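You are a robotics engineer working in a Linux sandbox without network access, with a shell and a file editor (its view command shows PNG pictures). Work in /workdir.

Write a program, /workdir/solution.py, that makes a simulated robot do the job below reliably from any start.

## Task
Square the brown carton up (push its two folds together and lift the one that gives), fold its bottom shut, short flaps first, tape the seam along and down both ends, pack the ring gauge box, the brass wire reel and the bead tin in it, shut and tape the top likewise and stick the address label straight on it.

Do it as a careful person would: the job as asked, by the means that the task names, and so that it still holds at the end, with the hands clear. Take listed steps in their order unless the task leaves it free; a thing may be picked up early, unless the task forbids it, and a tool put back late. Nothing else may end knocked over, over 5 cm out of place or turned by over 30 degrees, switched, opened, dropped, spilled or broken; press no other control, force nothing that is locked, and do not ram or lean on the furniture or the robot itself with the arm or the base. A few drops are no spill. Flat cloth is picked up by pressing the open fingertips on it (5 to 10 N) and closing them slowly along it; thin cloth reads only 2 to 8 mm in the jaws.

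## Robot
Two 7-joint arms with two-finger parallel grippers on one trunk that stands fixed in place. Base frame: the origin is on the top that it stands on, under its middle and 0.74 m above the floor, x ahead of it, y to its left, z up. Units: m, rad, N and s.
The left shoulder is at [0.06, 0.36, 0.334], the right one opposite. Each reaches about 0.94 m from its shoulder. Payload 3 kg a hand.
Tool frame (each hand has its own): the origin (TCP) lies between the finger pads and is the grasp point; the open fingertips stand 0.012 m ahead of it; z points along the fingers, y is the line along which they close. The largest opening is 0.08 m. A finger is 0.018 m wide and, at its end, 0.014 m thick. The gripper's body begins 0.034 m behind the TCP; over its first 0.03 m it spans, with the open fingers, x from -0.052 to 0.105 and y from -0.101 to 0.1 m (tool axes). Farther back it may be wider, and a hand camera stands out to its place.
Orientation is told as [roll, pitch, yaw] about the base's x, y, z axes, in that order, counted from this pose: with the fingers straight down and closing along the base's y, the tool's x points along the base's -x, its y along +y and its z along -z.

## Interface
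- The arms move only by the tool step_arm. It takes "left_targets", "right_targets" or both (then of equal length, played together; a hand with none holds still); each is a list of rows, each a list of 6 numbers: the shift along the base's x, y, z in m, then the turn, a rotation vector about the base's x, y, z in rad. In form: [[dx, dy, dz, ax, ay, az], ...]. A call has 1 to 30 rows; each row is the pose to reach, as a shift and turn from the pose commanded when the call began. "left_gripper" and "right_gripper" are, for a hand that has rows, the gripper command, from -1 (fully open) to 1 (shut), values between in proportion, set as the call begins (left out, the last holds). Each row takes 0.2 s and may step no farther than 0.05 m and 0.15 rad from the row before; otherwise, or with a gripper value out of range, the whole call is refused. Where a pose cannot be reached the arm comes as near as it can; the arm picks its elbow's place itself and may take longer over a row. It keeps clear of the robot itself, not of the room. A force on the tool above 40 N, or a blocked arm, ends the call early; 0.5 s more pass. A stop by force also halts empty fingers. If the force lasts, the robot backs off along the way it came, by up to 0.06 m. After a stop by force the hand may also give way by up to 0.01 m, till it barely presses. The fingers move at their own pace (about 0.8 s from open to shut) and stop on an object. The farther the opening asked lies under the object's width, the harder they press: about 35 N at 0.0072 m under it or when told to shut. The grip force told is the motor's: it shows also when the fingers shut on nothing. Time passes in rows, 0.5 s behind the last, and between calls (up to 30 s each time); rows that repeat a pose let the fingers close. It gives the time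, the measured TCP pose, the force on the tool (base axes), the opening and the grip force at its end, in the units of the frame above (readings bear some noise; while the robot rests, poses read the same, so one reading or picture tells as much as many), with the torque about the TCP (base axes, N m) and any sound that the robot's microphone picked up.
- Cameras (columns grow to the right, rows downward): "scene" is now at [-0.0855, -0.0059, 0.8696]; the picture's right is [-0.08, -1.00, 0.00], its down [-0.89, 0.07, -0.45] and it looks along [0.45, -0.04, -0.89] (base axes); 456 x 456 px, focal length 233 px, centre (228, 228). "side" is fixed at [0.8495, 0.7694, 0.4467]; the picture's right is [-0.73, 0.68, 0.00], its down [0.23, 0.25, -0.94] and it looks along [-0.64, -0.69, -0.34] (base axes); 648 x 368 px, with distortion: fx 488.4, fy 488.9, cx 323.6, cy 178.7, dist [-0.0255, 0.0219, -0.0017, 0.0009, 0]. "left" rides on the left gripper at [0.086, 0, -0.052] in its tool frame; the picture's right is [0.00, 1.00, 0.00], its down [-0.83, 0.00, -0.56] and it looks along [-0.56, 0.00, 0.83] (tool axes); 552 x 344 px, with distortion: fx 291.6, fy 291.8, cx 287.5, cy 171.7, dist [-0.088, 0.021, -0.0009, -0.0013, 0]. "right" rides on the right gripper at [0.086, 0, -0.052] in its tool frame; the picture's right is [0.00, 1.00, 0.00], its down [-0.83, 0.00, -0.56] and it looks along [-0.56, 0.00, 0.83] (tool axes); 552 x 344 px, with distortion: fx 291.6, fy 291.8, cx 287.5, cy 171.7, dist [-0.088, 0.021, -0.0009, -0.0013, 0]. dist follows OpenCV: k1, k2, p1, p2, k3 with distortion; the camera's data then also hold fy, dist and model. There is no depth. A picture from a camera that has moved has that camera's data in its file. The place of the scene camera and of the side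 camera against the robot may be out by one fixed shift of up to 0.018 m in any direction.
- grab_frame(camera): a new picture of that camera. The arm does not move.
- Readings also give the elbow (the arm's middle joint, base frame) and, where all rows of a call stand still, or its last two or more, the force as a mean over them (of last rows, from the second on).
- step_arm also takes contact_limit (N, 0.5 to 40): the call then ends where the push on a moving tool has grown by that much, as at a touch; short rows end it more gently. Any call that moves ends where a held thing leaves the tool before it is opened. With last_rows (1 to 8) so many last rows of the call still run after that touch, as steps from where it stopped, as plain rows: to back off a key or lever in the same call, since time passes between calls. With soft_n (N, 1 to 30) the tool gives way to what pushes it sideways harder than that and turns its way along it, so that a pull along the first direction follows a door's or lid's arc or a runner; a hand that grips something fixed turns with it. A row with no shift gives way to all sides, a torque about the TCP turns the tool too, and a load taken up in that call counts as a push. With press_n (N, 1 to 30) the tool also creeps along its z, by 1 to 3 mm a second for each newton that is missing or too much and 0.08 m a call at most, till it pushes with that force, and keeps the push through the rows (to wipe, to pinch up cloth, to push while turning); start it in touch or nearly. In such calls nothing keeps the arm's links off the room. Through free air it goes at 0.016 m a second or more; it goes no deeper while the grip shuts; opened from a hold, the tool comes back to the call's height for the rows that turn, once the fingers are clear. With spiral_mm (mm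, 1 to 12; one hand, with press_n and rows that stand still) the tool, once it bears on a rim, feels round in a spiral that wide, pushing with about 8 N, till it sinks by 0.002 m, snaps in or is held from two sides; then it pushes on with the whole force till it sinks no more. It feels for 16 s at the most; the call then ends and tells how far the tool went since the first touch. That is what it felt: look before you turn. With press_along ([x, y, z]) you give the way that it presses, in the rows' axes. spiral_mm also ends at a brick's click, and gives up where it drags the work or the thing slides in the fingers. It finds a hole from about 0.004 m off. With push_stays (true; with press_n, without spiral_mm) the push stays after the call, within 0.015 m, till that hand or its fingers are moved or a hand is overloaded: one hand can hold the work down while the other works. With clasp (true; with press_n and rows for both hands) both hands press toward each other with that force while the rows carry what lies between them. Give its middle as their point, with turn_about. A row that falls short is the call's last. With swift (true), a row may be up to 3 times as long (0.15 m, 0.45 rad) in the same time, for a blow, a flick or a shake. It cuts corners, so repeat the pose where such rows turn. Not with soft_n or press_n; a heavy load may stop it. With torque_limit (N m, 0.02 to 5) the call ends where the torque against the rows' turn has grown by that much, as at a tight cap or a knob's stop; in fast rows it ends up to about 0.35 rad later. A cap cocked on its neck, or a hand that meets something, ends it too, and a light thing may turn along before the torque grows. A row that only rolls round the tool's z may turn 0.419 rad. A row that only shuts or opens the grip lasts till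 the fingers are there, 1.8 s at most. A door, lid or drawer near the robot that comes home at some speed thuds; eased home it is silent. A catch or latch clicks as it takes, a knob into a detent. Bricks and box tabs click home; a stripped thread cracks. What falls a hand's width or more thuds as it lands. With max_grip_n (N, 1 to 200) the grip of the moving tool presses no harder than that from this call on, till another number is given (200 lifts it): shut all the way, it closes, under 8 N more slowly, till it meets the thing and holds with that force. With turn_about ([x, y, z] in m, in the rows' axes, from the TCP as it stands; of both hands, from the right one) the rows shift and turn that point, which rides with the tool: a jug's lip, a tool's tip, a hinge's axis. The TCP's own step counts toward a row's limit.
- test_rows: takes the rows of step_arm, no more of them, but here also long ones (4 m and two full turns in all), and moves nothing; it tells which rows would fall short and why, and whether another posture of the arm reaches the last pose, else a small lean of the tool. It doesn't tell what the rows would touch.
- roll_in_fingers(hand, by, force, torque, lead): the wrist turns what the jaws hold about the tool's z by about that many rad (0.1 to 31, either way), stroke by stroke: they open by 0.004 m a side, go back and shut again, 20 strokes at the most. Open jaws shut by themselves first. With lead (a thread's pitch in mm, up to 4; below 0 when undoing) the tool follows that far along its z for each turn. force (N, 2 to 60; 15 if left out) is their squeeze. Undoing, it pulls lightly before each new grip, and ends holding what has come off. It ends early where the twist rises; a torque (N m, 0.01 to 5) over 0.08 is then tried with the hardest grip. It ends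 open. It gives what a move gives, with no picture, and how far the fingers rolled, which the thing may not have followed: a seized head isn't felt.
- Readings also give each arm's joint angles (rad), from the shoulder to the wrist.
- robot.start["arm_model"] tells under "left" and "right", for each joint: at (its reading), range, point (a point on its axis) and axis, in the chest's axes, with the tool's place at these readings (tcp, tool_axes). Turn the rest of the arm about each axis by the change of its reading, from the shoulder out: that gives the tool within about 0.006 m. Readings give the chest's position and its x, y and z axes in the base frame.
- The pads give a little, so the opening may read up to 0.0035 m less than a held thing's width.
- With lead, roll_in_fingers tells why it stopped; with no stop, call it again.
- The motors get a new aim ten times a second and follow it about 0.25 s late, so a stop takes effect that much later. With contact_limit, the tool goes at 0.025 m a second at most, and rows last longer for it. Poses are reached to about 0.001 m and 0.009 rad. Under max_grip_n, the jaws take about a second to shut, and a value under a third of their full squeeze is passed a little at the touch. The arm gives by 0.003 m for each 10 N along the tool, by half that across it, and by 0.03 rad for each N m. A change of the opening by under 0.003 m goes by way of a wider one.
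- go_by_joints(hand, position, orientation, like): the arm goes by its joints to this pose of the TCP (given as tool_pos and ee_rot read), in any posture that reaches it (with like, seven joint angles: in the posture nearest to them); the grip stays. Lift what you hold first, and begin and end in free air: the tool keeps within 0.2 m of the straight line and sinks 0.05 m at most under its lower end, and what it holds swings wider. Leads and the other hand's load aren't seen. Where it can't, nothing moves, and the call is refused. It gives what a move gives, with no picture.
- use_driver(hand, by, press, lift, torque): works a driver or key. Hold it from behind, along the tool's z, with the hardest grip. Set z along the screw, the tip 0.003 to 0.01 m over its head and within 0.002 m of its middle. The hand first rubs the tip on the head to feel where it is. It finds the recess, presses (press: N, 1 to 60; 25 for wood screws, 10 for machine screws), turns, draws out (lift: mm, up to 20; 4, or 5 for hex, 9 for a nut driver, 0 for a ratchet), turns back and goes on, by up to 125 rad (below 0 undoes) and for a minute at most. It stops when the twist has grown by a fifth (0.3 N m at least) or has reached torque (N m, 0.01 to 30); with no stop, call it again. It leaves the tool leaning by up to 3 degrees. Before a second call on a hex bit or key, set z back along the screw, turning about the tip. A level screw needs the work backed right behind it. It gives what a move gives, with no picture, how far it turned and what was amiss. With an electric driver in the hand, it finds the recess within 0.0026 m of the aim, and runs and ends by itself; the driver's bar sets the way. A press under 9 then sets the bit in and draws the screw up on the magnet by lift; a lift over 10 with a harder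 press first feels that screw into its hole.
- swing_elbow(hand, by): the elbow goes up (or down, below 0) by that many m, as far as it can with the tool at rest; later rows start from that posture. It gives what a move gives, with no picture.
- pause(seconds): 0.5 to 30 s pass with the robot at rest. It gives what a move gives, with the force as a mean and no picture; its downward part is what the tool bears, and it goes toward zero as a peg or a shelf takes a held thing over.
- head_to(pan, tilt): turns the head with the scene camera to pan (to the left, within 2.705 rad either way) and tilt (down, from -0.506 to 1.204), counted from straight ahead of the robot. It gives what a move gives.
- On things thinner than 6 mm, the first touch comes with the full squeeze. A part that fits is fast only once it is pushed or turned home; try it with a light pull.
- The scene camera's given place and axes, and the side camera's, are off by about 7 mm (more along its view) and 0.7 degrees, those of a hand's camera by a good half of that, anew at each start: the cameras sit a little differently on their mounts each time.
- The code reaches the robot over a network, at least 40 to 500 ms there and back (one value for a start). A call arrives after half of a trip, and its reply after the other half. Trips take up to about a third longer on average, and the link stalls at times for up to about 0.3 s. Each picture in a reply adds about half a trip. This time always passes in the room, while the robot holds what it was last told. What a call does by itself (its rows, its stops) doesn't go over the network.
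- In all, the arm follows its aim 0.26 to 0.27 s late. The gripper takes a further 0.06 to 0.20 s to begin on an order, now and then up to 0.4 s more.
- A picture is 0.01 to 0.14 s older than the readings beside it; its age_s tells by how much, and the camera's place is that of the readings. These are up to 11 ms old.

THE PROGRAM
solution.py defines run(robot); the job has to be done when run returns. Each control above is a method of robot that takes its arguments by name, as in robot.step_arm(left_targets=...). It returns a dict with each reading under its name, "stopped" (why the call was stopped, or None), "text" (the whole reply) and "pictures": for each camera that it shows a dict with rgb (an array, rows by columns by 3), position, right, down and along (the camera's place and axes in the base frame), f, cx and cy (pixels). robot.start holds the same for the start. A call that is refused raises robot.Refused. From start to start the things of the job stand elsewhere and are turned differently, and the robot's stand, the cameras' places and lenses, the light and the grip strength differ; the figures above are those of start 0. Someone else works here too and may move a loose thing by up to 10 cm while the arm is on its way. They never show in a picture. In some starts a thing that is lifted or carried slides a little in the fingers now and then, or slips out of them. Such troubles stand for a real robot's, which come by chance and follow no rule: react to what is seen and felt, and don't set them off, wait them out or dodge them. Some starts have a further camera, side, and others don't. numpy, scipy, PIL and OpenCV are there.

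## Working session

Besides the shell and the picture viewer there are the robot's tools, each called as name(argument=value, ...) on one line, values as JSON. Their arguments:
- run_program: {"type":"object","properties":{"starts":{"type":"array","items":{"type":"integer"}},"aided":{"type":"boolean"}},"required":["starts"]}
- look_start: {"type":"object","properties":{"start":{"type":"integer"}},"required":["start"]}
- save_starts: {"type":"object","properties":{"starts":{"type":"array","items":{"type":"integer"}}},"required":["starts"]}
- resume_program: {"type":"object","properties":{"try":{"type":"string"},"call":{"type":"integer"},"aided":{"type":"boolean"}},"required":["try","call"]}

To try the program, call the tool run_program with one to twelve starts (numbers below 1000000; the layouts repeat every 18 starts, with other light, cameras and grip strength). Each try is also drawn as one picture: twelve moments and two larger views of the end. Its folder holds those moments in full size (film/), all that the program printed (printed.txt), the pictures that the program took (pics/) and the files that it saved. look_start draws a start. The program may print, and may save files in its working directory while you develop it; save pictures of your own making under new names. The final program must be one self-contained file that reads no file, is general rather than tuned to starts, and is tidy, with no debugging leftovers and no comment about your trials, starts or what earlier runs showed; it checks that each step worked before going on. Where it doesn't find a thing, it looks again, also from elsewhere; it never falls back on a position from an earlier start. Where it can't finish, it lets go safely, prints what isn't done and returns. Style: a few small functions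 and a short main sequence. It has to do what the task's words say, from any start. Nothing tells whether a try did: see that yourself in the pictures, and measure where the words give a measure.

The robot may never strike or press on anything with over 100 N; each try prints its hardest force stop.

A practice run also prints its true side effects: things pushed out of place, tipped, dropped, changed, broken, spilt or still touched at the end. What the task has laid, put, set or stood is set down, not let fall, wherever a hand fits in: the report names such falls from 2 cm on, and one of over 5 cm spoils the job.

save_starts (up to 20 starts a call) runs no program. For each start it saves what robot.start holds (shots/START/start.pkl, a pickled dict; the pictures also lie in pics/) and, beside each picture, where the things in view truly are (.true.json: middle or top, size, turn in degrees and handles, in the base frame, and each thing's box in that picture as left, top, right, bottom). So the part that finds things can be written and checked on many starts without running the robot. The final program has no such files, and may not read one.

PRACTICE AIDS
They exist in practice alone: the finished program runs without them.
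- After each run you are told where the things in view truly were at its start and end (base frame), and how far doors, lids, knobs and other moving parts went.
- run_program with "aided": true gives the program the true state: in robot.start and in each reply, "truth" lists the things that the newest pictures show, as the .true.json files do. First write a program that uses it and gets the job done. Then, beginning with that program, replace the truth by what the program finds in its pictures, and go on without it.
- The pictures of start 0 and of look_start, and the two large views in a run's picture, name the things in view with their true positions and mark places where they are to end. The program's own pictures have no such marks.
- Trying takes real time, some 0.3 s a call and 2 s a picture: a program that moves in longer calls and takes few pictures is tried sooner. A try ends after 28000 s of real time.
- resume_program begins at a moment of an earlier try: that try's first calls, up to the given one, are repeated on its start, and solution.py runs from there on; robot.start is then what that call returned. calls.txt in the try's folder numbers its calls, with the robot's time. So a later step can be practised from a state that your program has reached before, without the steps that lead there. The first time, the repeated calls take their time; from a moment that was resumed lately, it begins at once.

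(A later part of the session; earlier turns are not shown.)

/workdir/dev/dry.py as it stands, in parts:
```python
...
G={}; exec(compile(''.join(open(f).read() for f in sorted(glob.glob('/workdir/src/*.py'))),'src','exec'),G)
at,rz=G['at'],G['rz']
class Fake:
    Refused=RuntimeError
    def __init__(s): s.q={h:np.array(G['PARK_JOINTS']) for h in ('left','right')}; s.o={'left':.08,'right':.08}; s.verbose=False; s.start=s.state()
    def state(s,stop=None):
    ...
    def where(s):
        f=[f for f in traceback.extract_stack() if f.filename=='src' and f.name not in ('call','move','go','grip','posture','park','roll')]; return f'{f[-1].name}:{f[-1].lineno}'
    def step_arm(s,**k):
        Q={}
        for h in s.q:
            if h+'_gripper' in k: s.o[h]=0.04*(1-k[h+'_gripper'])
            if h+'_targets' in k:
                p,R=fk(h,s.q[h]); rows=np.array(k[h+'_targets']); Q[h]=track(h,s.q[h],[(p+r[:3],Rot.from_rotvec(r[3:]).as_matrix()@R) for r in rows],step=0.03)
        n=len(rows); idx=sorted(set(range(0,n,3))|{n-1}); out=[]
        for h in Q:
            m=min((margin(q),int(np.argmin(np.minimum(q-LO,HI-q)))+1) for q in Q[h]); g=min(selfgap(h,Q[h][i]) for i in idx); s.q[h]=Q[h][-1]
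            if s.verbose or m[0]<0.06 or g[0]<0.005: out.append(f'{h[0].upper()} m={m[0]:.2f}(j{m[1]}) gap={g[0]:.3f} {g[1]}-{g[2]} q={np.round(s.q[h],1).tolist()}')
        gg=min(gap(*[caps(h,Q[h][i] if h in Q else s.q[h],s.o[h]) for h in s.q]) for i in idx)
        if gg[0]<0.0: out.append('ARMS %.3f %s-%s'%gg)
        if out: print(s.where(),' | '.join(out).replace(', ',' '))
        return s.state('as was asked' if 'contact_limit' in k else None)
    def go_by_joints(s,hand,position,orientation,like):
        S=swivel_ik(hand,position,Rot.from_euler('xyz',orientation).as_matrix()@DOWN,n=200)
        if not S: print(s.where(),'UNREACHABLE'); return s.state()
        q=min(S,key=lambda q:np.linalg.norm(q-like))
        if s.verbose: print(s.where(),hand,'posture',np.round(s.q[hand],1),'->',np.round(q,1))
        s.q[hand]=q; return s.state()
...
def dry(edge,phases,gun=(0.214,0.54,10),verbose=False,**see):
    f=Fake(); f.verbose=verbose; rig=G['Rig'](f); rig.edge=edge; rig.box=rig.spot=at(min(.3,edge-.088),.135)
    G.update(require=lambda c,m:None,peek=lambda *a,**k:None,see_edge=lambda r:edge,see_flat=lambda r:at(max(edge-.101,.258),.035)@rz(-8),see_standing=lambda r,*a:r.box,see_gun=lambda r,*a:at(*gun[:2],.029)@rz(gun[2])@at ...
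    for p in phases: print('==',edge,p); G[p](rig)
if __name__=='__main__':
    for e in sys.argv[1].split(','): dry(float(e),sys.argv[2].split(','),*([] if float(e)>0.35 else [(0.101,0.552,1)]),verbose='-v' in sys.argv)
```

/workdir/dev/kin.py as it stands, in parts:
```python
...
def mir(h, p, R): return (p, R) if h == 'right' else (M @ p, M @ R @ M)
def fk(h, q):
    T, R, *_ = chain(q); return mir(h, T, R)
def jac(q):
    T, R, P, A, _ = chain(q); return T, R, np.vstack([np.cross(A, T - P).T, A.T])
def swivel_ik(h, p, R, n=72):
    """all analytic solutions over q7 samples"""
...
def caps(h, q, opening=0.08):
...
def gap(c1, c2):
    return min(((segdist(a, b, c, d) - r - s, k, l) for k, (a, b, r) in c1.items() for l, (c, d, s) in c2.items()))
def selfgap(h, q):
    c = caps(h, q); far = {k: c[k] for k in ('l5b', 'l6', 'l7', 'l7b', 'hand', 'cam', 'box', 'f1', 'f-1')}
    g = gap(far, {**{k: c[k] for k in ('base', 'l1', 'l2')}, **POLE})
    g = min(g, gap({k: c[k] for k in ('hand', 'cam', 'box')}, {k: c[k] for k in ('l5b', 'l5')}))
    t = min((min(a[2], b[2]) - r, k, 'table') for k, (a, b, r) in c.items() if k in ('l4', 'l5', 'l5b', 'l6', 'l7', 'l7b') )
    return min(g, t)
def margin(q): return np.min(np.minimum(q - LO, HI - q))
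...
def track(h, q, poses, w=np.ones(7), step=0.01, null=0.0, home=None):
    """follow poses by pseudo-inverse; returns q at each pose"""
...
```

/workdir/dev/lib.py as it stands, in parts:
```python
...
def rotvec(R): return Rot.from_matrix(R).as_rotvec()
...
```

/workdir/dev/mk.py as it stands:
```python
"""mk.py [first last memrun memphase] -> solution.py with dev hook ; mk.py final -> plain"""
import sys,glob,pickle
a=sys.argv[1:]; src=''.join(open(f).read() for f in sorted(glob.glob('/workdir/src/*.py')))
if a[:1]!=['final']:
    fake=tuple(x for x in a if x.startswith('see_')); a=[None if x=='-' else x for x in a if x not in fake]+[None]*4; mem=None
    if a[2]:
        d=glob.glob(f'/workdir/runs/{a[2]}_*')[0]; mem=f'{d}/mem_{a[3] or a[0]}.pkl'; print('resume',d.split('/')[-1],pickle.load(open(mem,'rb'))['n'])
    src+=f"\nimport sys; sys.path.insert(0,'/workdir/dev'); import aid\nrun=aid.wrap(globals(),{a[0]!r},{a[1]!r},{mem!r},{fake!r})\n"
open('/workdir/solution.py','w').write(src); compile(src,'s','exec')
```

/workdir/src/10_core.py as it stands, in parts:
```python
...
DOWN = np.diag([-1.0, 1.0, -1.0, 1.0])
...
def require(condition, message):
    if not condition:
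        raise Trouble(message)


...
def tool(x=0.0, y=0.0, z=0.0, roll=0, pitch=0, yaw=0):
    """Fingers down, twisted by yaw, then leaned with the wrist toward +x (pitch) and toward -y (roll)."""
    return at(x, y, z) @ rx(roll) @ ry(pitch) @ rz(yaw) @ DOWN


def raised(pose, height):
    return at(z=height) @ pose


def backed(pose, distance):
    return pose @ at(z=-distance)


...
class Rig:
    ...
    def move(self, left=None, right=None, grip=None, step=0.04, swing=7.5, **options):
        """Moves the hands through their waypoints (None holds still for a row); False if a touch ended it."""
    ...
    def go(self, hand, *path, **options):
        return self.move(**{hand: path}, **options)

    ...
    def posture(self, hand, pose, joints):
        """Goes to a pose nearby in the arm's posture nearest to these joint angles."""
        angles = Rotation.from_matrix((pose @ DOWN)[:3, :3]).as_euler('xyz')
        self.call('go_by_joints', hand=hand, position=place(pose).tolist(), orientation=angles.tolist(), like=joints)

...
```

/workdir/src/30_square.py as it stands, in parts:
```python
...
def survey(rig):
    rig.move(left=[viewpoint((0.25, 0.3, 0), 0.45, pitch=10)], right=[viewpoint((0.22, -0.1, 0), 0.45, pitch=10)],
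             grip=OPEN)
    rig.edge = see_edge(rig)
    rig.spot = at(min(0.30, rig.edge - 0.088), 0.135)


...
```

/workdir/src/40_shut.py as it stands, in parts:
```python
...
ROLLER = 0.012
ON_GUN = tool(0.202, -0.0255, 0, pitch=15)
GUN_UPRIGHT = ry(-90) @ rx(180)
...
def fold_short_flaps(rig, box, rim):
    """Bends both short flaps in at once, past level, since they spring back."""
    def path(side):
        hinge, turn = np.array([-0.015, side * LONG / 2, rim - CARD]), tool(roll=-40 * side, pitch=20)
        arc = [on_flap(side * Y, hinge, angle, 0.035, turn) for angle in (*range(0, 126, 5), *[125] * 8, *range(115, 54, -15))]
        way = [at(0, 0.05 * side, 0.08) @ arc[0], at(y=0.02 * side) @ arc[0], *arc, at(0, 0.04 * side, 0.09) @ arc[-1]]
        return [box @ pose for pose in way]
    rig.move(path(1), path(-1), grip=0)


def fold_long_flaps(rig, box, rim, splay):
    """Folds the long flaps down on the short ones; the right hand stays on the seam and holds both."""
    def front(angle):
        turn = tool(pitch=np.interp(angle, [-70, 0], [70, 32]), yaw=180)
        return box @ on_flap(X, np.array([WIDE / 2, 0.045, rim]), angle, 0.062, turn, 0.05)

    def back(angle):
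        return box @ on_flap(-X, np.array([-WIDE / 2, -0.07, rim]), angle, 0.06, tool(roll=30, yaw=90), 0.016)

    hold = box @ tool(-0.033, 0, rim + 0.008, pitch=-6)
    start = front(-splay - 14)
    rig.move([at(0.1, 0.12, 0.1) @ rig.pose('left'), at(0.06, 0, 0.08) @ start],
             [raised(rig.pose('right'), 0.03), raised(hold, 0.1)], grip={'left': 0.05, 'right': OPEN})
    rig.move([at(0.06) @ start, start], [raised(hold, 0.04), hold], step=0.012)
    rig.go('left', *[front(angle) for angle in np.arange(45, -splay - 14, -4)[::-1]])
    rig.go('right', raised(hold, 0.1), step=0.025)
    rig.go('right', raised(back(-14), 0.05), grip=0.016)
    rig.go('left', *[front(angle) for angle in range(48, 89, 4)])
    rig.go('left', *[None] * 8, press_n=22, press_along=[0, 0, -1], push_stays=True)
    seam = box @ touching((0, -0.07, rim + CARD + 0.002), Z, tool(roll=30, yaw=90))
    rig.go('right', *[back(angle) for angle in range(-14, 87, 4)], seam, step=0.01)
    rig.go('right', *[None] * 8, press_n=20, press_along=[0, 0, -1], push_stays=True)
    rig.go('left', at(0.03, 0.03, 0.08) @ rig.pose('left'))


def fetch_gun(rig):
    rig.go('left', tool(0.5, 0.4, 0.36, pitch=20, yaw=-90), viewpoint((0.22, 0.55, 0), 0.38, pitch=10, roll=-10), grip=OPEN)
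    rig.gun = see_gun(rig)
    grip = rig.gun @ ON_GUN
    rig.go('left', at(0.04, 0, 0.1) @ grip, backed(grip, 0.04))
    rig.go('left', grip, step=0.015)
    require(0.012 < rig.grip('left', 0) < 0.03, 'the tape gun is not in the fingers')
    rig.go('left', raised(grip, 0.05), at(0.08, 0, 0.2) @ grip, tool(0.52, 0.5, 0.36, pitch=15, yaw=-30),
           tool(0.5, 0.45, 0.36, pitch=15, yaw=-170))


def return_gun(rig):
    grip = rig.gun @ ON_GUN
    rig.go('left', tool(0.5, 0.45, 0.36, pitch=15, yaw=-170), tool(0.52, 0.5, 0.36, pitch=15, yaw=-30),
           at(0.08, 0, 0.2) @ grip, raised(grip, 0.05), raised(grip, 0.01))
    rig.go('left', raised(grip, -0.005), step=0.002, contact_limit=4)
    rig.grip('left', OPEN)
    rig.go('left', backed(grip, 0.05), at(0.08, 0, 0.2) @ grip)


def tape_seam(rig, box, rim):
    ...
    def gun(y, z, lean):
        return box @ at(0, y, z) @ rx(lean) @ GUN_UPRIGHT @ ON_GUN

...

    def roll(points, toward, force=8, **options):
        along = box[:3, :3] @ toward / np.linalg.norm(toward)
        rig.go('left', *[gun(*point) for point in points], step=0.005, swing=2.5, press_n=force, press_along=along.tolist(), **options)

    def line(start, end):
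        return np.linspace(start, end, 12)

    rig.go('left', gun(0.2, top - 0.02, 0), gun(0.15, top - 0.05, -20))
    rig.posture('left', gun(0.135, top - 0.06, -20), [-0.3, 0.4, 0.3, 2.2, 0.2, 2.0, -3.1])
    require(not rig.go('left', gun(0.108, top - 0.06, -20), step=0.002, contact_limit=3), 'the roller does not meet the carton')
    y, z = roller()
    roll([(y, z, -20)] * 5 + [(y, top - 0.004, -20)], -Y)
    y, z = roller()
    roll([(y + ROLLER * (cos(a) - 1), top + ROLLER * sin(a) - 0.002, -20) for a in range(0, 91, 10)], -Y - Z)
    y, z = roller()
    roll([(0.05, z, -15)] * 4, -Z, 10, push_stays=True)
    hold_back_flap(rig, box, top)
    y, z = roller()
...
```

```bash
cd /workdir; python dev/dry.py 0.41 shut_bottom -v | grep -E "tape_seam|hold_back" ; grep -E "roller|R p" runs/024_start7/printed.txt | cut -c1-170 | tail -12; python dev/mk.py
```

```text
tape_seam:415 L m=0.15(j7) gap=0.088 box-l5b q=[0.2 0.0 -0.3 2.3 0.0 2.1 -3.5]
tape_seam:416 left posture [ 0.2  0.  -0.3  2.3  0.   2.1 -3.5] -> [ 0.3  0.  -0.4  2.3  0.   2.1 -3.5]
tape_seam:417 L m=0.18(j7) gap=0.089 box-l5b q=[0.3 0.0 -0.3 2.3 0.1 2.1 -3.4]
tape_seam:419 L m=0.22(j7) gap=0.086 box-l5b q=[0.3 -0.1 -0.3 2.3 0.1 2.3 -3.4]
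tape_seam:421 L m=0.26(j7) gap=0.085 box-l5b q=[0.3 -0.1 -0.3 2.3 0.1 2.3 -3.4]
tape_seam:423 L m=0.31(j7) gap=0.086 box-l5b q=[0.4 -0.1 -0.2 2.2 0.3 2.3 -3.1]
hold_back_flap:442 R m=0.38(j4) gap=0.077 hand-l5b q=[-0.5 -0.4 1.9 2.4 -0.4 0.6 1.7]
hold_back_flap:444 R m=0.42(j7) gap=0.095 l6-pole q=[-0.5 -0.4 1.9 2.4 -0.4 0.6 1.7]
tape_seam:426 L m=0.50(j7) gap=0.068 hand-l5b q=[0.5 0.0 -0.1 2.1 0.5 2.3 -2.5]
tape_seam:426 L m=0.86(j6) gap=0.061 hand-l5b q=[0.6 0.2 -0.0 1.9 0.6 2.2 -2.2]
tape_seam:428 L m=0.87(j6) gap=0.060 hand-l5b q=[0.7 0.5 0.0 1.6 0.8 2.3 -1.7]
tape_seam:428 L m=0.84(j6) gap=0.066 hand-l5b q=[0.8 0.7 0.0 1.4 0.8 2.3 -1.4]
tape_seam:430 L m=0.84(j6) gap=0.075 hand-l5b q=[0.8 0.7 0.0 1.3 0.8 2.3 -1.4]
tape_seam:432 L m=0.86(j6) gap=0.077 hand-l5b q=[0.8 0.8 0.0 1.3 0.8 2.2 -1.5] | ARMS -0.023 l4-l6
tape_seam:434 L m=0.90(j2) gap=0.069 hand-l5b q=[0.7 0.5 0.0 1.7 0.7 2.1 -2.1] | ARMS -0.023 l4-l6
tape_seam:435 L m=1.01(j6) gap=0.069 hand-l5b q=[0.7 0.6 0.1 1.6 0.8 2.1 -2.0]
tape_seam:436 L m=0.48(j7) gap=0.045 hand-l5b q=[0.1 0.2 -0.2 1.8 -0.0 2.5 -3.2]
   12 roller [0.0001 0.0387 0.1881] [0.4, 0.7, 5.0] [-0.62, -0.14, 0.04] [-0.1 -0.   0.3  2.2  0.3  2.3 -3.3] heard: rip, rip 
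[15]  R p=[0.2419 0.1392 0.1977] r=[-0.0 -0.53 -0.06] F=[0.3 1.1 0.5] T=[-0.01 0.0 -0.03] o=0.0799 q=[-0.5 -0.6 1.8 2.4 0.1 0.6 1.4]  
[16]  R p=[0.242 0.1395 0.1933] r=[0.0 -0.52 -0.05] F=[-0.2 -5.6 19.0] T=[-0.16 0.08 0.01] o=0.0799 q=[-0.5 -0.6 1.8 2.4 0.1 0.6 1.4]  
   18 roller [-0.0007 -0.0315  0.1919] [-0.5, -0.1, -1.3] [-0.14, 0.0, 0.01] [ 0.1  0.2  0.5  1.9  0.6  2.2 -2.2] heard: rip 
   20 roller [ 0.0001 -0.1065  0.1911] [-0.4, -3.8, -0.3] [-0.31, -0.06, -0.09] [ 0.5  0.7  0.5  1.4  0.6  2.2 -1.3] heard: rip 
   22 roller [ 0.0022 -0.1162  0.1804] [0.0, 0.6, -4.4] [-0.35, 0.02, 0.01] [ 0.5  0.8  0.5  1.4  0.6  2.2 -1.3]  
   23 roller [ 0.0014 -0.1137  0.1473] [0.2, -6.2, -4.1] [-1.04, 0.08, -0.07] [ 0.5  0.8  0.5  1.4  0.6  2.1 -1.4] heard: rip 
   24 roller [-0.0013 -0.1106  0.1203] [0.1, -5.3, -3.7] [-1.08, 0.01, -0.07] [ 0.5  0.8  0.5  1.4  0.5  2.1 -1.4] heard: rip 
   26 roller [ 0.0003 -0.1091  0.122 ] [-0.5, -0.8, -4.2] [-0.34, 0.01, 0.02] [ 0.4  0.7  0.5  1.5  0.5  2.1 -1.5]  
   28 roller [ 0.0013 -0.1155  0.1205] [0.2, -1.8, -3.4] [-0.49, 0.02, 0.0] [ 0.3  0.6  0.6  1.7  0.5  2.  -1.8] heard: snap 
   30 roller [ 0.0003 -0.1267  0.1202] [-1.1, -3.4, -0.9] [-0.55, 0.04, -0.02] [ 0.3  0.5  0.6  1.7  0.6  2.  -2. ]  
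   32 roller [-0.0004 -0.1589  0.1199] [-0.2, 0.1, -4.1] [-0.24, -0.04, -0.04] [ 0.3  0.6  0.6  1.6  0.6  2.  -1.9]  
```

```bash
cd /workdir; python - <<'E'
s=open('dev/kin.py').read()
s+='''
def family(h, p, R, ds=0.2):
    """postures for a pose, evenly spread along the self-motion"""
    out = []; pm, Rm = mir(h, np.asarray(p, float), R)
    for q0 in swivel_ik(h, p, R, 90):
        if any(np.linalg.norm(q0 - q) < ds * 1.2 for q in out): continue
        out.append(q0)
        for sg in (1, -1):
            q = q0.copy(); prev = None
            for i in range(300):
                T, Rq, J = jac(q); n = np.linalg.svd(J)[2][-1]
                n = n * (sg if prev is None else np.sign(n @ prev)); prev = n
                q = q + n * ds / 4 + np.linalg.pinv(J) @ np.r_[pm - T, rotvec(Rm @ Rq.T)]
                if margin(q) < 0: break
                if i % 4 == 3:
                    if any(np.linalg.norm(q - o) < ds * 0.6 for o in out): break
                    out.append(q.copy())
    return out
'''
open('dev/kin.py','w').write(s)
s=open('dev/dry.py').read()
s=s.replace("s.verbose=False; s.start","s.verbose=False; s.rec=[]; s.start")
s=s.replace("        n=len(rows);","        n=len(rows); s.rec.append((s.where(),{h:[fk(h,q) for q in Q[h]] for h in Q},{h:Q.get(h,[s.q[h]]*n) for h in s.q},dict(s.o)));")
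s=s.replace("S=swivel_ik(hand,position,Rot.from_euler('xyz',orientation).as_matrix()@DOWN,n=200)","s.rec.append((s.where(),hand,(np.array(position),Rot.from_euler('xyz',orientation).as_matrix()@DOWN),s.q[hand])); S=family(hand,*s.rec[-1][2],ds=0.1)")
s=s.replace("    for p in phases: print('==',edge,p); G[p](rig)\n","""    for p in phases: print('==',edge,p); G[p](rig)
    if '-o' in sys.argv: optimise(f.rec)
def optimise(rec):
    for i,(w,h,pose,q_in) in enumerate(rec):
        if not isinstance(h,str) or np.allclose(pose[0],[.48,.36*(1 if h=='left' else -1),.33]): continue
        o='left' if h=='right' else 'right'; S=[]; O=[]
        for r in rec[i+1:]:
            if isinstance(r[1],str):
                if r[1]==h: break
                continue
            if r[0].startswith('park') or (h in r[1] and np.allclose(r[1][h][-1][0],[.48,.36*(1 if h=='left' else -1),.33],atol=.002)): break
            n=len(r[2][h])
            for j in sorted(set(range(2,n,4))|{n-1}): S.append(fk(h,r[2][h][j])); O.append((caps(o,r[2][o][j],r[3][o]),r[3][h]))
        res=[]
        for q0 in family(h,*pose,ds=0.25):
            if abs(q0[0])>2.3 or abs(q0[2])>2.3: continue
            Q=track(h,q0,S,step=0.05); m=min(margin(q) for q in [q0]+Q)
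            if m<-0.1: continue
            g=min(selfgap(h,q) for q in Q); a=min(gap({k:v for k,v in caps(h,q,op).items() if k[0]=='l'},c) for q,(c,op) in zip(Q,O))
            res.append((min(m,.3)+5*min(g[0] if g[2]!='table' else .04,.04)+5*min(a[0],.05)-.01*np.linalg.norm(q0-q_in),m,g,a,q0,Q[-1]))
        res.sort(key=lambda t:-t[0]); print('OPT',w,h,'in',np.round(q_in,1).tolist())
        for r in res[:3]: print('    m=%.2f'%r[1],'self %.3f %s-%s'%r[2],'arms %.3f %s-%s'%r[3],np.round(r[4],1).tolist(),'->',np.round(r[5],1).tolist())
""")
open('dev/dry.py','w').write(s)
s=open('src/40_shut.py').read()
s=s.replace("""    rig.move(path(1), path(-1), grip=0)
""","""    left, right = path(1), path(-1)
    rig.move(left[:1], right[:1], grip=0)
    rig.posture('left', left[0], [0.1, -0.5, 0.1, 3.0, 0.9, 1.1, -0.5])
    rig.move(left[1:], right[1:])
""")
s=s.replace("""    rig.go('right', raised(back(-14), 0.05), grip=0.016)
""","""    rig.go('right', raised(back(-14), 0.05), grip=0.016)
    rig.posture('right', raised(back(-14), 0.05), [0.5, -0.4, 0.5, 2.4, 0.2, 0.6, -0.5])
""")
s=s.replace("""    rig.go('left', at(0.04, 0, 0.1) @ grip, backed(grip, 0.04))
    rig.go('left', grip, step=0.015)
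""","""    rig.posture('left', at(0.08, 0, 0.15) @ grip, [-0.3, -0.1, -0.3, 2.8, -0.3, 0.6, -0.3])
    rig.go('left', backed(grip, 0.04))
    rig.go('left', grip, step=0.015)
""")
s=s.replace("""    rig.move([at(0.06) @ start, start]""","""    rig.posture('left', at(0.06, 0, 0.08) @ start, [0.2, 0.0, 0.2, 2.4, 0.2, 1.3, -2.8])
    rig.move([at(0.06) @ start, start]""")
s=s.replace("""    rig.go('left', tool(0.5, 0.45, 0.36, pitch=15, yaw=-170), tool(0.52, 0.5, 0.36, pitch=15, yaw=-30),
           at(0.08, 0, 0.2) @ grip, raised""","""    rig.go('left', tool(0.5, 0.45, 0.36, pitch=15, yaw=-170), tool(0.52, 0.5, 0.36, pitch=15, yaw=-30))
    rig.posture('left', tool(0.52, 0.5, 0.36, pitch=15, yaw=-30), [-0.3, -0.1, -0.3, 2.8, -0.3, 0.6, -0.3])
    rig.go('left', at(0.08, 0, 0.2) @ grip, raised""")
open('src/40_shut.py','w').write(s)
E
time python dev/dry.py 0.41,0.31 shut_bottom -o
```

```text
== 0.41 shut_bottom
fold_short_flaps:353 L m=0.06(j4) gap=0.055 l5b-l2 q=[0.1 -0.4 0.1 3.0 0.9 1.1 -0.6]
hold_back_flap:449 R m=-0.03(j7) gap=0.077 hand-l5b q=[0.3 0.2 1.1 2.3 -1.1 0.9 2.1]
hold_back_flap:451 R m=-0.03(j7) gap=0.089 box-l5b q=[0.3 0.2 1.1 2.3 -1.1 0.9 2.1]
tape_seam:439 ARMS -0.013 l4-l6
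tape_seam:441 ARMS -0.013 l4-l6
OPT fold_short_flaps:352 left in [-0.2, -0.7, -0.1, 2.8, 0.5, 1.6, -0.5]
    m=0.09 self 0.043 l5b-l2 arms 0.093 l4-l7 [-0.6, -0.7, 0.3, 2.8, 0.6, 1.7, -0.7] -> [-0.2, 0.1, 0.5, 1.9, 0.2, 1.7, -2.8]
    m=0.08 self 0.054 l5b-l2 arms 0.088 l4-l7 [-0.5, -0.7, 0.2, 2.8, 0.6, 1.6, -0.6] -> [0.0, 0.1, 0.3, 1.9, 0.2, 1.7, -2.8]
    m=0.07 self 0.056 l5b-l1 arms 0.083 l4-l7 [-0.3, -0.7, 0.0, 2.8, 0.5, 1.6, -0.6] -> [0.2, 0.1, 0.1, 1.9, 0.2, 1.8, -2.8]
OPT fold_long_flaps:369 left in [0.4, 0.1, -0.1, 1.9, 0.2, 1.8, -2.9]
    m=0.39 self 0.077 hand-l5b arms 0.050 l6-l7 [0.9, 0.2, -0.7, 1.9, 0.3, 1.8, -2.9] -> [0.2, -0.1, -0.8, 2.3, -0.3, 1.7, -0.5]
    m=0.39 self 0.077 hand-l5b arms 0.052 l6-l7 [1.1, 0.2, -0.8, 1.9, 0.3, 1.8, -3.0] -> [0.4, -0.1, -0.9, 2.3, -0.3, 1.7, -0.5]
    m=0.39 self 0.077 hand-l5b arms 0.048 l6-l7 [0.8, 0.1, -0.5, 1.9, 0.2, 1.8, -2.9] -> [0.1, -0.1, -0.7, 2.3, -0.3, 1.6, -0.5]
OPT fold_long_flaps:374 right in [0.9, -0.5, 0.5, 2.8, 0.9, 0.4, -1.0]
    m=0.26 self 0.061 l6-pole arms 0.044 l7-hand [0.7, -0.6, 0.7, 2.8, 1.1, 0.5, -1.1] -> [0.3, -0.6, 0.6, 2.7, 0.4, 1.0, 0.6]
    m=0.27 self 0.031 l5b-pole arms 0.044 l7-hand [0.5, -0.6, 0.8, 2.7, 1.2, 0.6, -1.1] -> [0.1, -0.7, 0.8, 2.6, 0.6, 1.1, 0.5]
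    m=0.29 self 0.010 l5b-pole arms 0.044 l7-hand [0.4, -0.7, 0.9, 2.7, 1.2, 0.7, -1.2] -> [-0.1, -0.9, 1.0, 2.6, 0.7, 1.2, 0.3]
OPT fetch_gun:387 left in [-0.5, -0.1, -0.1, 2.3, -0.3, 1.6, -0.6]
    m=0.26 self 0.057 hand-l5b arms 0.254 l2-hand [0.8, -0.8, -1.4, 2.6, -0.9, 1.3, 0.3] -> [1.6, -1.3, -1.5, 2.3, -0.2, 2.3, -2.3]
    m=0.25 self 0.054 hand-l5b arms 0.252 l2-hand [0.8, -1.0, -1.4, 2.6, -1.0, 1.4, 0.4] -> [1.6, -1.5, -1.5, 2.3, -0.2, 2.3, -2.1]
    m=0.24 self 0.061 hand-l5b arms 0.253 l2-hand [0.7, -0.7, -1.4, 2.6, -0.8, 1.2, 0.2] -> [1.6, -1.1, -1.5, 2.3, -0.2, 2.2, -2.5]
OPT tape_seam:423 left in [0.1, 0.0, -0.2, 2.3, 0.0, 2.1, -3.5]
    m=0.34 self 0.041 hand-l5b arms 0.050 l4-l6 [-1.5, 1.4, 1.6, 2.3, -0.2, 2.2, -2.2] -> [-1.7, 0.8, 1.8, 2.0, -0.7, 1.7, -0.2]
    m=0.52 self 0.041 hand-l5b arms 0.039 l4-l6 [-1.6, 1.2, 1.6, 2.3, -0.2, 2.2, -2.4] -> [-1.8, 0.6, 1.8, 2.0, -0.5, 1.6, -0.4]
    m=0.64 self 0.044 hand-l5b arms 0.031 l4-l6 [-1.6, 1.0, 1.6, 2.3, -0.2, 2.2, -2.6] -> [-2.0, 0.3, 1.8, 2.0, -0.4, 1.5, -0.5]
OPT return_gun:398 left in [-0.9, -0.1, 0.6, 2.0, -0.0, 1.4, -0.8]
    m=0.27 self 0.081 hand-l5b arms 0.303 l2-hand [-1.6, 1.1, 1.9, 2.0, -0.9, 1.9, -0.1] -> [-2.3, 1.2, 1.9, 2.5, -1.0, 1.7, 0.4]
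    m=0.26 self 0.081 hand-l5b arms 0.304 l2-hand [-1.7, 0.9, 1.8, 2.0, -0.8, 1.8, -0.2] -> [-2.4, 1.0, 1.9, 2.6, -0.9, 1.5, 0.3]
    m=0.27 self 0.081 hand-l5b arms 0.303 l2-hand [1.5, -1.1, -1.2, 1.9, -0.9, 1.9, -0.1] -> [0.9, -1.3, -1.3, 2.5, -1.1, 1.7, 0.5]
== 0.31 shut_bottom
fold_short_flaps:351 L m=0.01(j4) gap=-0.003 cam-l1 q=[-0.2 -1.1 -0.2 3.0 0.4 1.7 -0.4]
fold_short_flaps:353 L m=-0.19(j4) gap=-0.020 l5b-l2 q=[0.2 -0.7 0.2 3.2 1.0 1.2 -0.5]
fold_short_flaps:353 L m=-0.18(j4) gap=-0.018 l5b-l2 q=[-0.1 -1.1 -0.0 3.1 0.6 1.7 -0.3]
fetch_gun:388 L m=-0.02(j4) gap=0.063 hand-base q=[-0.7 -0.1 -0.5 3.1 -0.8 0.4 -0.3]
fetch_gun:389 L m=-0.01(j4) gap=0.054 hand-base q=[-0.7 0.2 -0.5 3.0 -1.0 0.2 -0.2]
fetch_gun:390 L m=0.04(j4) gap=0.054 hand-base q=[-0.7 0.2 -0.5 3.0 -1.0 0.2 -0.2]
fetch_gun:391 L m=-0.05(j4) gap=0.055 hand-base q=[-0.0 -0.1 -0.2 2.1 -0.1 1.4 -2.6]
return_gun:399 L m=-0.05(j4) gap=0.054 hand-base q=[-0.7 0.1 -0.5 3.0 -1.0 0.2 -0.2]
return_gun:400 L m=0.02(j4) gap=0.054 hand-base q=[-0.7 0.2 -0.5 3.0 -1.1 0.2 -0.1]
return_gun:401 L m=0.05(j4) gap=0.054 hand-base q=[-0.7 0.2 -0.5 3.0 -1.1 0.2 -0.1]
return_gun:402 L m=-0.03(j4) gap=0.059 hand-base q=[-0.5 -0.6 -0.2 2.9 -0.3 1.1 -0.5]
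OPT fold_short_flaps:352 left in [-0.2, -1.1, -0.2, 3.0, 0.4, 1.7, -0.4]
OPT fold_long_flaps:369 left in [0.6, -0.1, -0.3, 2.2, 0.2, 1.7, -2.8]
    m=0.24 self 0.080 hand-l5b arms 0.046 l2-hand [2.1, -1.2, -1.3, 2.2, -0.5, 1.9, -1.9] -> [0.9, -0.5, -1.4, 2.3, -0.6, 1.8, -0.2]
    m=0.23 self 0.080 hand-l5b arms 0.047 l2-hand [-1.1, 1.2, 1.8, 2.2, -0.5, 1.8, -1.9] -> [-2.2, 0.5, 1.7, 2.3, -0.6, 1.8, -0.2]
    m=0.22 self 0.078 hand-l5b arms 0.048 l2-hand [2.0, -1.1, -1.3, 2.2, -0.4, 1.8, -2.0] -> [0.8, -0.4, -1.4, 2.3, -0.5, 1.8, -0.3]
OPT fold_long_flaps:374 right in [1.0, -0.6, 0.6, 2.8, 0.9, 0.4, -0.8]
    m=0.17 self 0.011 hand-pole arms 0.038 l6-f1 [1.0, -0.6, 0.5, 2.8, 0.9, 0.4, -0.7] -> [0.8, -0.7, 0.4, 2.8, 0.3, 1.1, 0.9]
    m=0.19 self -0.008 l6-pole arms 0.044 l7-hand [0.9, -0.6, 0.7, 2.8, 1.0, 0.4, -0.8] -> [0.6, -0.8, 0.5, 2.8, 0.4, 1.1, 0.8]
    m=0.21 self -0.024 l6-pole arms 0.044 l7-hand [0.8, -0.7, 0.8, 2.8, 1.1, 0.5, -0.9] -> [0.4, -0.9, 0.7, 2.8, 0.6, 1.2, 0.6]
OPT fetch_gun:387 left in [-0.5, -0.1, -0.0, 2.3, -0.3, 1.6, -0.6]
    m=0.05 self 0.037 f-1-l2 arms 0.200 l2-hand [0.4, -1.3, -1.3, 2.8, -1.2, 1.6, 0.1] -> [1.4, -1.5, -1.5, 2.5, -0.2, 2.3, -2.1]
    m=0.04 self 0.037 f1-l2 arms 0.199 l2-hand [0.4, -1.1, -1.2, 2.9, -1.1, 1.5, 0.1] -> [1.3, -1.3, -1.4, 2.5, -0.2, 2.2, -2.3]
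    m=0.03 self 0.037 f1-l2 arms 0.198 l2-hand [0.3, -1.0, -1.2, 2.9, -1.0, 1.4, 0.0] -> [1.3, -1.0, -1.4, 2.6, -0.2, 2.2, -2.6]
OPT tape_seam:423 left in [0.1, -0.2, -0.2, 2.6, -0.0, 2.1, -3.5]
    m=0.22 self 0.057 hand-l5b arms 0.046 l2-hand [0.2, -0.2, -0.3, 2.6, 0.0, 2.1, -3.4] -> [-0.2, -0.1, -0.1, 2.0, -0.1, 1.4, -0.8]
    m=0.26 self 0.057 hand-l5b arms 0.033 l4-l6 [0.4, -0.2, -0.5, 2.6, 0.0, 2.1, -3.4] -> [-0.0, -0.1, -0.3, 2.0, -0.1, 1.4, -0.8]
    m=0.45 self 0.030 f1-l2 arms 0.037 l2-hand [-1.8, 1.1, 1.7, 2.6, -0.2, 2.2, -2.5] -> [-2.1, 0.2, 1.9, 2.0, -0.3, 1.5, -0.6]
OPT return_gun:398 left in [-0.8, -0.1, 0.5, 2.0, -0.0, 1.4, -0.8]
    m=0.07 self 0.051 l6-l2 arms 0.236 l2-hand [1.5, -0.9, -1.3, 2.0, -0.8, 1.8, -0.1] -> [0.4, -1.3, -1.1, 2.8, -1.0, 1.7, 0.1]
    m=0.06 self 0.050 l6-l2 arms 0.236 l2-hand [1.4, -0.8, -1.3, 2.0, -0.7, 1.7, -0.2] -> [0.3, -1.2, -1.1, 2.8, -1.0, 1.6, 0.0]
    m=0.06 self 0.052 l6-l2 arms 0.234 l2-hand [1.5, -1.1, -1.2, 1.9, -0.9, 1.9, -0.1] -> [0.5, -1.5, -1.2, 2.8, -1.1, 1.9, 0.2]
real	1m2.141s
user	1m2.134s
sys	0m0.065s
```

```bash
cd /workdir; python - <<'E'
s=open('dev/dry.py').read()
s=s.replace("rig.box=rig.spot=at(min(.3,edge-.088),.135)","rig.box=rig.spot=at(min(.31,edge-.077),.135)@rz(-12)")
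s=s.replace("for q0 in family(h,*pose,ds=0.25):\n            if abs(q0[0])>2.3 or abs(q0[2])>2.3: continue","for q0 in [q_in]+family(h,*pose,ds=0.3):\n            if q0 is not q_in and (abs(q0[0])>1.9 or abs(q0[2])>1.9): continue")
s=s.replace("if m<-0.1: continue","if m<-0.1 and q0 is not q_in: continue").replace("-.01*np.linalg.norm(q0-q_in)","-.025*np.linalg.norm(q0-q_in)")
s=s.replace("res.sort(key=lambda t:-t[0]); print('OPT',w,h,'in',np.round(q_in,1).tolist())\n        for r in res[:3]: print('    m=%.2f'%r[1],'self %.3f %s-%s'%r[2],'arms %.3f %s-%s'%r[3],np.round(r[4],1).tolist(),'->',np.round(r[5],1).tolist())",
"f=lambda r:('m=%.2f'%r[1]+' s=%.3f %s-%s'%r[2]+' a=%.3f %s-%s '%r[3]+str(np.round(r[4],1).tolist())).replace(', ',' ')\n        print('OPT',w,h[0],'IN',f(res[0]),'BEST',f(max(res,key=lambda t:t[0])))")
s=s.replace("if s.verbose or m[0]<0.06 or g[0]<0.005:","if s.verbose or m[0]<0.04 or (g[0]<0.005 and g[2]!='table'):")
open('dev/dry.py','w').write(s)
s=open('src/30_square.py').read()
s=s.replace("rig.spot = at(min(0.30, rig.edge - 0.088), 0.135)","rig.spot = at(min(0.31, rig.edge - 0.077), 0.135) @ rz(-12)")
open('src/30_square.py','w').write(s)
s=open('src/40_shut.py').read()
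s=s.replace("ON_GUN = tool(0.202, -0.0255, 0, pitch=15)","ON_GUN = tool(0.202, -0.0255, 0, pitch=25)").replace("tool(roll=-40 * side, pitch=20)","tool(roll=-38 * side, pitch=23)").replace("np.array([-0.015, side","np.array([-0.017, side")
s=s.replace("[0.5, -0.4, 0.5, 2.4, 0.2, 0.6, -0.5]","[0.8, -0.6, 0.6, 2.8, 1.0, 0.5, -1.0]").replace("at(0, 0.05 * side, 0.08) @ arc[0], at(y=0.02 * side)","at(0.08, 0.04 * side, 0.06) @ arc[0], at(0.06, 0.03 * side) @ arc[0], at(y=0.02 * side)")
s=s.replace("at(0, 0.04 * side, 0.09) @ arc[-1]]","at(0.02, 0.02 * side, 0.06) @ arc[-1], at(0.08, 0.03 * side, 0.09) @ arc[-1]]")
s=s.replace("pitch=15, yaw","pitch=25, yaw")
open('src/40_shut.py','w').write(s)
E
time python dev/dry.py 0.41,0.31 shut_bottom -o
```

```text
== 0.41 shut_bottom
OPT fold_short_flaps:352 l IN m=0.24 s=0.077 hand-l5b a=0.058 l4-l7 [-0.1 -0.2 0.0 2.4 0.5 1.5 -0.6] BEST m=0.30 s=0.069 l5b-l2 a=0.095 l2-cam [-1.3 -0.5 1.2 2.4 0.7 1.7 -0.9]
OPT fold_long_flaps:369 l IN m=0.48 s=0.077 hand-l5b a=0.010 l5-l7 [0.2 0.2 0.3 1.8 0.1 1.8 -2.9] BEST m=0.33 s=0.077 hand-l5b a=0.057 l7-box [-0.7 0.6 1.3 1.8 -0.2 1.8 -2.6]
OPT fold_long_flaps:374 r IN m=-0.15 s=0.068 l6-pole a=-0.056 l5b-l4 [0.9 -0.4 0.5 2.8 0.7 0.3 -0.5] BEST m=0.31 s=0.036 l5b-pole a=0.013 l7-l3 [0.5 -0.5 0.9 2.7 1.0 0.4 -0.8]
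OPT fetch_gun:387 l IN m=0.08 s=0.078 hand-l5b a=0.202 l2-hand [-0.5 -0.1 -0.1 2.3 -0.3 1.6 -0.6] BEST m=0.34 s=0.056 hand-l5b a=0.227 l2-hand [0.9 -0.6 -1.5 2.5 -0.7 1.3 0.2]
OPT tape_seam:423 l IN m=0.08 s=0.052 hand-l5b a=-0.003 l4-l6 [0.0 0.1 -0.0 2.2 -0.1 2.1 -3.6] BEST m=0.57 s=0.047 hand-l5b a=0.034 l3-l7 [-1.4 1.0 1.6 2.2 -0.3 2.2 -2.7]
OPT return_gun:398 l IN m=0.26 s=0.091 l7-table a=0.249 l2-hand [-0.7 0.1 0.5 1.9 -0.1 1.6 -0.7] BEST m=0.32 s=0.085 hand-l5b a=0.291 l2-hand [-1.6 0.6 1.6 1.9 -0.5 1.8 -0.4]
== 0.31 shut_bottom
fold_short_flaps:353 L m=0.01(j4) gap=0.049 l5b-l2 q=[0.2 -0.5 0.1 3.0 0.7 1.2 -0.6]
fold_short_flaps:353 L m=0.01(j4) gap=0.051 l5b-l2 q=[0.1 -0.5 0.0 2.7 0.5 1.5 -0.5]
fold_long_flaps:378 R m=0.26(j4) gap=0.003 l6-pole q=[0.7 -0.1 0.8 2.7 1.3 0.0 -1.2]
fetch_gun:391 L m=0.02(j4) gap=0.062 hand-base q=[-0.1 -0.0 -0.1 2.0 -0.1 1.6 -2.6]
hold_back_flap:449 R m=0.27(j4) gap=-0.013 l5b-pole q=[-0.3 -1.0 1.7 2.3 0.6 0.9 1.3]
hold_back_flap:451 R m=0.71(j2) gap=-0.013 l5b-pole q=[-0.3 -1.0 1.7 2.3 0.6 0.9 1.3]
shut_and_tape:463 R m=0.29(j4) gap=-0.008 l5b-pole q=[0.4 -1.0 0.8 2.8 0.7 1.3 0.9]
return_gun:399 L m=0.02(j4) gap=0.061 hand-base q=[-0.6 0.1 -0.4 3.0 -0.8 0.4 -0.2]
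OPT fold_short_flaps:352 l IN m=0.01 s=0.050 l5b-l2 a=0.073 l4-l7 [-0.0 -0.4 -0.0 2.7 0.4 1.5 -0.6] BEST m=0.03 s=0.043 cam-l2 a=0.066 l2-cam [-0.4 -0.4 0.4 2.7 0.5 1.6 -0.7]
OPT fold_long_flaps:369 l IN m=0.28 s=0.077 hand-l5b a=0.026 l5-l7 [0.4 0.0 0.0 2.1 0.2 1.7 -2.9] BEST m=0.27 s=0.077 hand-l5b a=0.051 l6-l7 [1.2 0.0 -0.7 2.1 0.2 1.7 -2.9]
OPT fold_long_flaps:374 r IN m=-0.24 s=0.027 hand-pole a=-0.011 l5b-l4 [1.0 -0.5 0.7 2.8 0.6 0.3 -0.3] BEST m=0.18 s=0.005 l6-pole a=0.025 l7-l2 [1.1 -0.5 0.4 2.8 0.3 0.2 -0.1]
OPT fetch_gun:387 l IN m=0.03 s=0.061 hand-base a=0.176 l2-hand [-0.5 -0.1 -0.1 2.3 -0.3 1.6 -0.6] BEST m=0.12 s=0.051 hand-l5b a=0.187 l2-hand [0.5 -1.1 -1.3 2.8 -1.1 1.7 0.2]
OPT tape_seam:423 l IN m=0.08 s=0.061 hand-l5b a=0.025 l2-l7 [0.0 -0.2 -0.0 2.4 -0.1 2.0 -3.6] BEST m=0.54 s=0.053 hand-l5b a=0.025 l2-l7 [-1.6 1.2 1.7 2.4 -0.3 2.2 -2.5]
OPT return_gun:398 l IN m=0.04 s=0.061 hand-base a=0.186 l4-l7 [-0.7 0.1 0.5 1.9 -0.1 1.6 -0.7] BEST m=0.12 s=0.061 hand-base a=0.232 l2-hand [-1.5 1.0 1.8 1.8 -0.8 2.0 -0.1]
real	0m42.507s
user	0m42.520s
sys	0m0.068s
```

```bash
cd /workdir; python - <<'E'
s=open('src/40_shut.py').read()
s=s.replace("""    left, right = path(1), path(-1)
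    rig.move(left[:1], right[:1], grip=0)
    rig.posture('left', left[0], [0.1, -0.5, 0.1, 3.0, 0.9, 1.1, -0.5])
    rig.move(left[1:], right[1:])
""","""    rig.move(path(1), path(-1), grip=0)
""")
s=s.replace("[0.2, 0.0, 0.2, 2.4, 0.2, 1.3, -2.8]","[-0.7, 0.5, 1.2, 1.9, -0.2, 1.8, -2.6]").replace("[-0.3, 0.4, 0.3, 2.2, 0.2, 2.0, -3.1]","[-1.4, 0.9, 1.6, 2.3, -0.3, 2.2, -2.7]")
s=s.replace("""    rig.posture('left', at(0.08, 0, 0.15) @ grip, [-0.3, -0.1, -0.3, 2.8, -0.3, 0.6, -0.3])
    rig.go('left', backed(grip, 0.04))
""","""    rig.go('left', at(0.08, 0, 0.12) @ grip, backed(grip, 0.04))
""")
s=s.replace("""    rig.go('left', tool(0.5, 0.45, 0.36, pitch=25, yaw=-170), tool(0.52, 0.5, 0.36, pitch=25, yaw=-30))
    rig.posture('left', tool(0.52, 0.5, 0.36, pitch=25, yaw=-30), [-0.3, -0.1, -0.3, 2.8, -0.3, 0.6, -0.3])
    rig.go('left', at(0.08, 0, 0.2) @ grip, raised""","""    rig.go('left', tool(0.5, 0.45, 0.36, pitch=25, yaw=-170), tool(0.52, 0.5, 0.36, pitch=25, yaw=-30),
           at(0.08, 0, 0.2) @ grip, raised""")
s=s.replace("rig.go('left', gun(0.2, top - 0.02, 0), gun(0.15, top - 0.05, -20))\n    rig.posture('left', gun(0.135, top - 0.06, -20),","rig.go('left', gun(0.2, top + 0.02, 0))\n    rig.posture('left', gun(0.2, top + 0.02, 0),")
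s=s.replace("    require(not rig.go('left', gun(0.108","    rig.go('left', gun(0.16, top - 0.06, -20), gun(0.135, top - 0.06, -20))\n    require(not rig.go('left', gun(0.108")
open('src/40_shut.py','w').write(s)
E
python dev/dry.py 0.41 shut_bottom; python dev/mk.py
```

```text
== 0.41 shut_bottom
fetch_gun:385 L m=0.03(j1) gap=0.091 cam-l5b q=[-2.8 -0.4 2.3 2.8 0.3 0.5 -0.6]
fetch_gun:386 L m=0.03(j1) gap=0.091 cam-l5b q=[-2.8 -0.4 2.3 2.8 0.3 0.5 -0.6]
```

run_program(starts=[7], aided=true)

```text
start 7: the program ran to its end; ended at 159 s after 56 calls; force stops 1, the hardest at 50 N; side effects: kit carton back bottom is still touched; kit carton front bottom is still touched; picture: runs/029_start7/film.png
truly, at the start (base frame, m): brown carton middle [0.254, 0.135, 0.002], turned 90.0 degrees; ring gauge box middle [0.279, -0.278, 0.019], turned -148.0 degrees; brown carton inside top [0.299, 0.135, 0.079], turned 90.0 degrees; brass wire reel middle [0.27, -0.184, 0.017], turned -148.0 degrees; bead tin middle [0.197, -0.229, 0.018], turned -148.0 degrees; address label middle [0.08, -0.13, 0.075], turned 90.0 degrees; brown carton front bottom flap middle [0.343, 0.135, 0.002], turned to 0.0 degrees (shut 90.0, open 0.0); brown carton left bottom flap middle [0.339, 0.105, 0.008], turned to 0.0 degrees (shut 90.0, open 0.0); brown carton back bottom flap middle [0.343, 0.285, 0.011], turned to 0.0 degrees (shut 90.0, open 0.0); brown carton left wall middle [0.254, 0.105, 0.008], turned to 2.0 degrees (shut 90.0, open 0.0)
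truly, at the end (base frame, m): brown carton middle [0.364, 0.118, 0.126], turned 78.0 degrees; ring gauge box middle [0.279, -0.278, 0.019], turned -148.0 degrees; brown carton inside top [0.289, 0.134, 0.171], turned 78.0 degrees; brass wire reel middle [0.27, -0.184, 0.017], turned -148.0 degrees; bead tin middle [0.197, -0.229, 0.018], turned -148.0 degrees; address label middle [0.08, -0.13, 0.075], turned 90.0 degrees; brown carton right bottom flap middle [0.302, 0.204, 0.174], turned to 89.5 degrees (shut 90.0, open 0.0); brown carton front bottom flap middle [0.327, 0.126, 0.178], turned to 88.6 degrees (shut 90.0, open 0.0); brown carton right wall middle [0.311, 0.241, 0.126], turned to 87.4 degrees (shut 90.0, open 0.0); brown carton back bottom flap middle [0.216, 0.155, 0.215], turned to 1.7 degrees (shut 90.0, open 0.0); brown carton left bottom flap middle [0.277, 0.069, 0.173], turned to 89.7 degrees (shut 90.0, open 0.0); brown carton back wall middle [0.215, 0.155, 0.126], turned to 92.6 degrees (shut 90.0, open 0.0); brown carton right top flap middle [0.311, 0.241, 0.042], turned to -0.0 degrees (shut 90.0, open 0.0); brown carton left wall middle [0.268, 0.032, 0.126], turned to 87.4 degrees (shut 90.0, open 0.0); brown carton front top flap middle [0.363, 0.118, 0.038], turned to 2.1 degrees (shut 90.0, open 0.0); brown carton back top flap middle [0.216, 0.155, 0.038], turned to 1.4 degrees (shut 90.0, open 0.0)
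truly, parts that move: brown carton front bottom flap turns from 90 (shut) to 0 (open) degrees: 0 at the start, -2.7 to 90.3 on the way, 88.6 at the end; brown carton left bottom flap turns from 90 (shut) to 0 (open) degrees: 0 at the start, 0 to 92 on the way, 89.7 at the end; brown carton back bottom flap turns from 90 (shut) to 0 (open) degrees: 0 at the start, -0.7 to 1.9 on the way, 1.7 at the end; brown carton left wall turns from 90 (shut) to 0 (open) degrees: 2 at the start, 2 to 132.8 on the way, 87.4 at the end; brown carton back wall turns from 90 (shut) to 0 (open) degrees: 178 at the start, 47.2 to 178 on the way, 92.6 at the end; brown carton back top flap turns from 90 (shut) to 0 (open) degrees: 0 at the start, 0 to 4.3 on the way, 1.4 at the end; brown carton left top flap turns from 90 (shut) to 0 (open) degrees: 0 at the start, 0 to 0 on the way, 0 at the end; brown carton front top flap turns from 90 (shut) to 0 (open) degrees: 0 at the start, -0.1 to 2.4 on the way, 2.1 at the end
== survey at call 0
== square_up at call 3
   [5] flat backb=0 backt=0 backW=178 frontb=0 frontt=0 leftb=0 leftt=0 leftW=2 ([0.254, 0.135, 0.002], 90.0, 0) ([0.299, 0.135, 0.079], 90.0)
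   [11] flat backb=0 backt=0 backW=178 frontb=0 frontt=0 leftb=0 leftt=0 leftW=2 ([0.318, 0.14, 0.002], 83.0, 0) ([0.363, 0.135, 0.079], 83.0)
== shut_bottom at call 34
   [39] standing backb=0 backW=94 frontb=0 frontt=0 leftb=0 leftt=0 leftW=86 rightb=-0 rightt=-0 rightW=86 ([0.384, 0.114, 0.127], 78.0, 90) ([0.309, 0.13, 0.171], 78.0)
   [43] short backb=-1 backW=93 frontb=-1 frontt=0 leftb=61 leftt=0 leftW=87 rightb=62 rightt=-0 rightW=87 ([0.384, 0.113, 0.127], 77.0, 90) ([0.309, 0.13, 0.171], 77.0)
FAILED at call 54: Trouble('a move was stopped in row 6 (right hand): the force on the tool passed its limit at 50 N (the readings are from after the stop); the commanded pose is now the measured one') require:24 <- move:177 <- go:185 <- fold_long_flaps:375 <- shut_and_tape:454
   [56] final backb=2 backt=1 backW=93 frontb=89 frontt=2 leftb=90 leftW=87 rightb=90 rightt=-0 rightW=87 ([0.364, 0.118, 0.126], 78.0, 90) ([0.289, 0.134, 0.171], 78.0)
```

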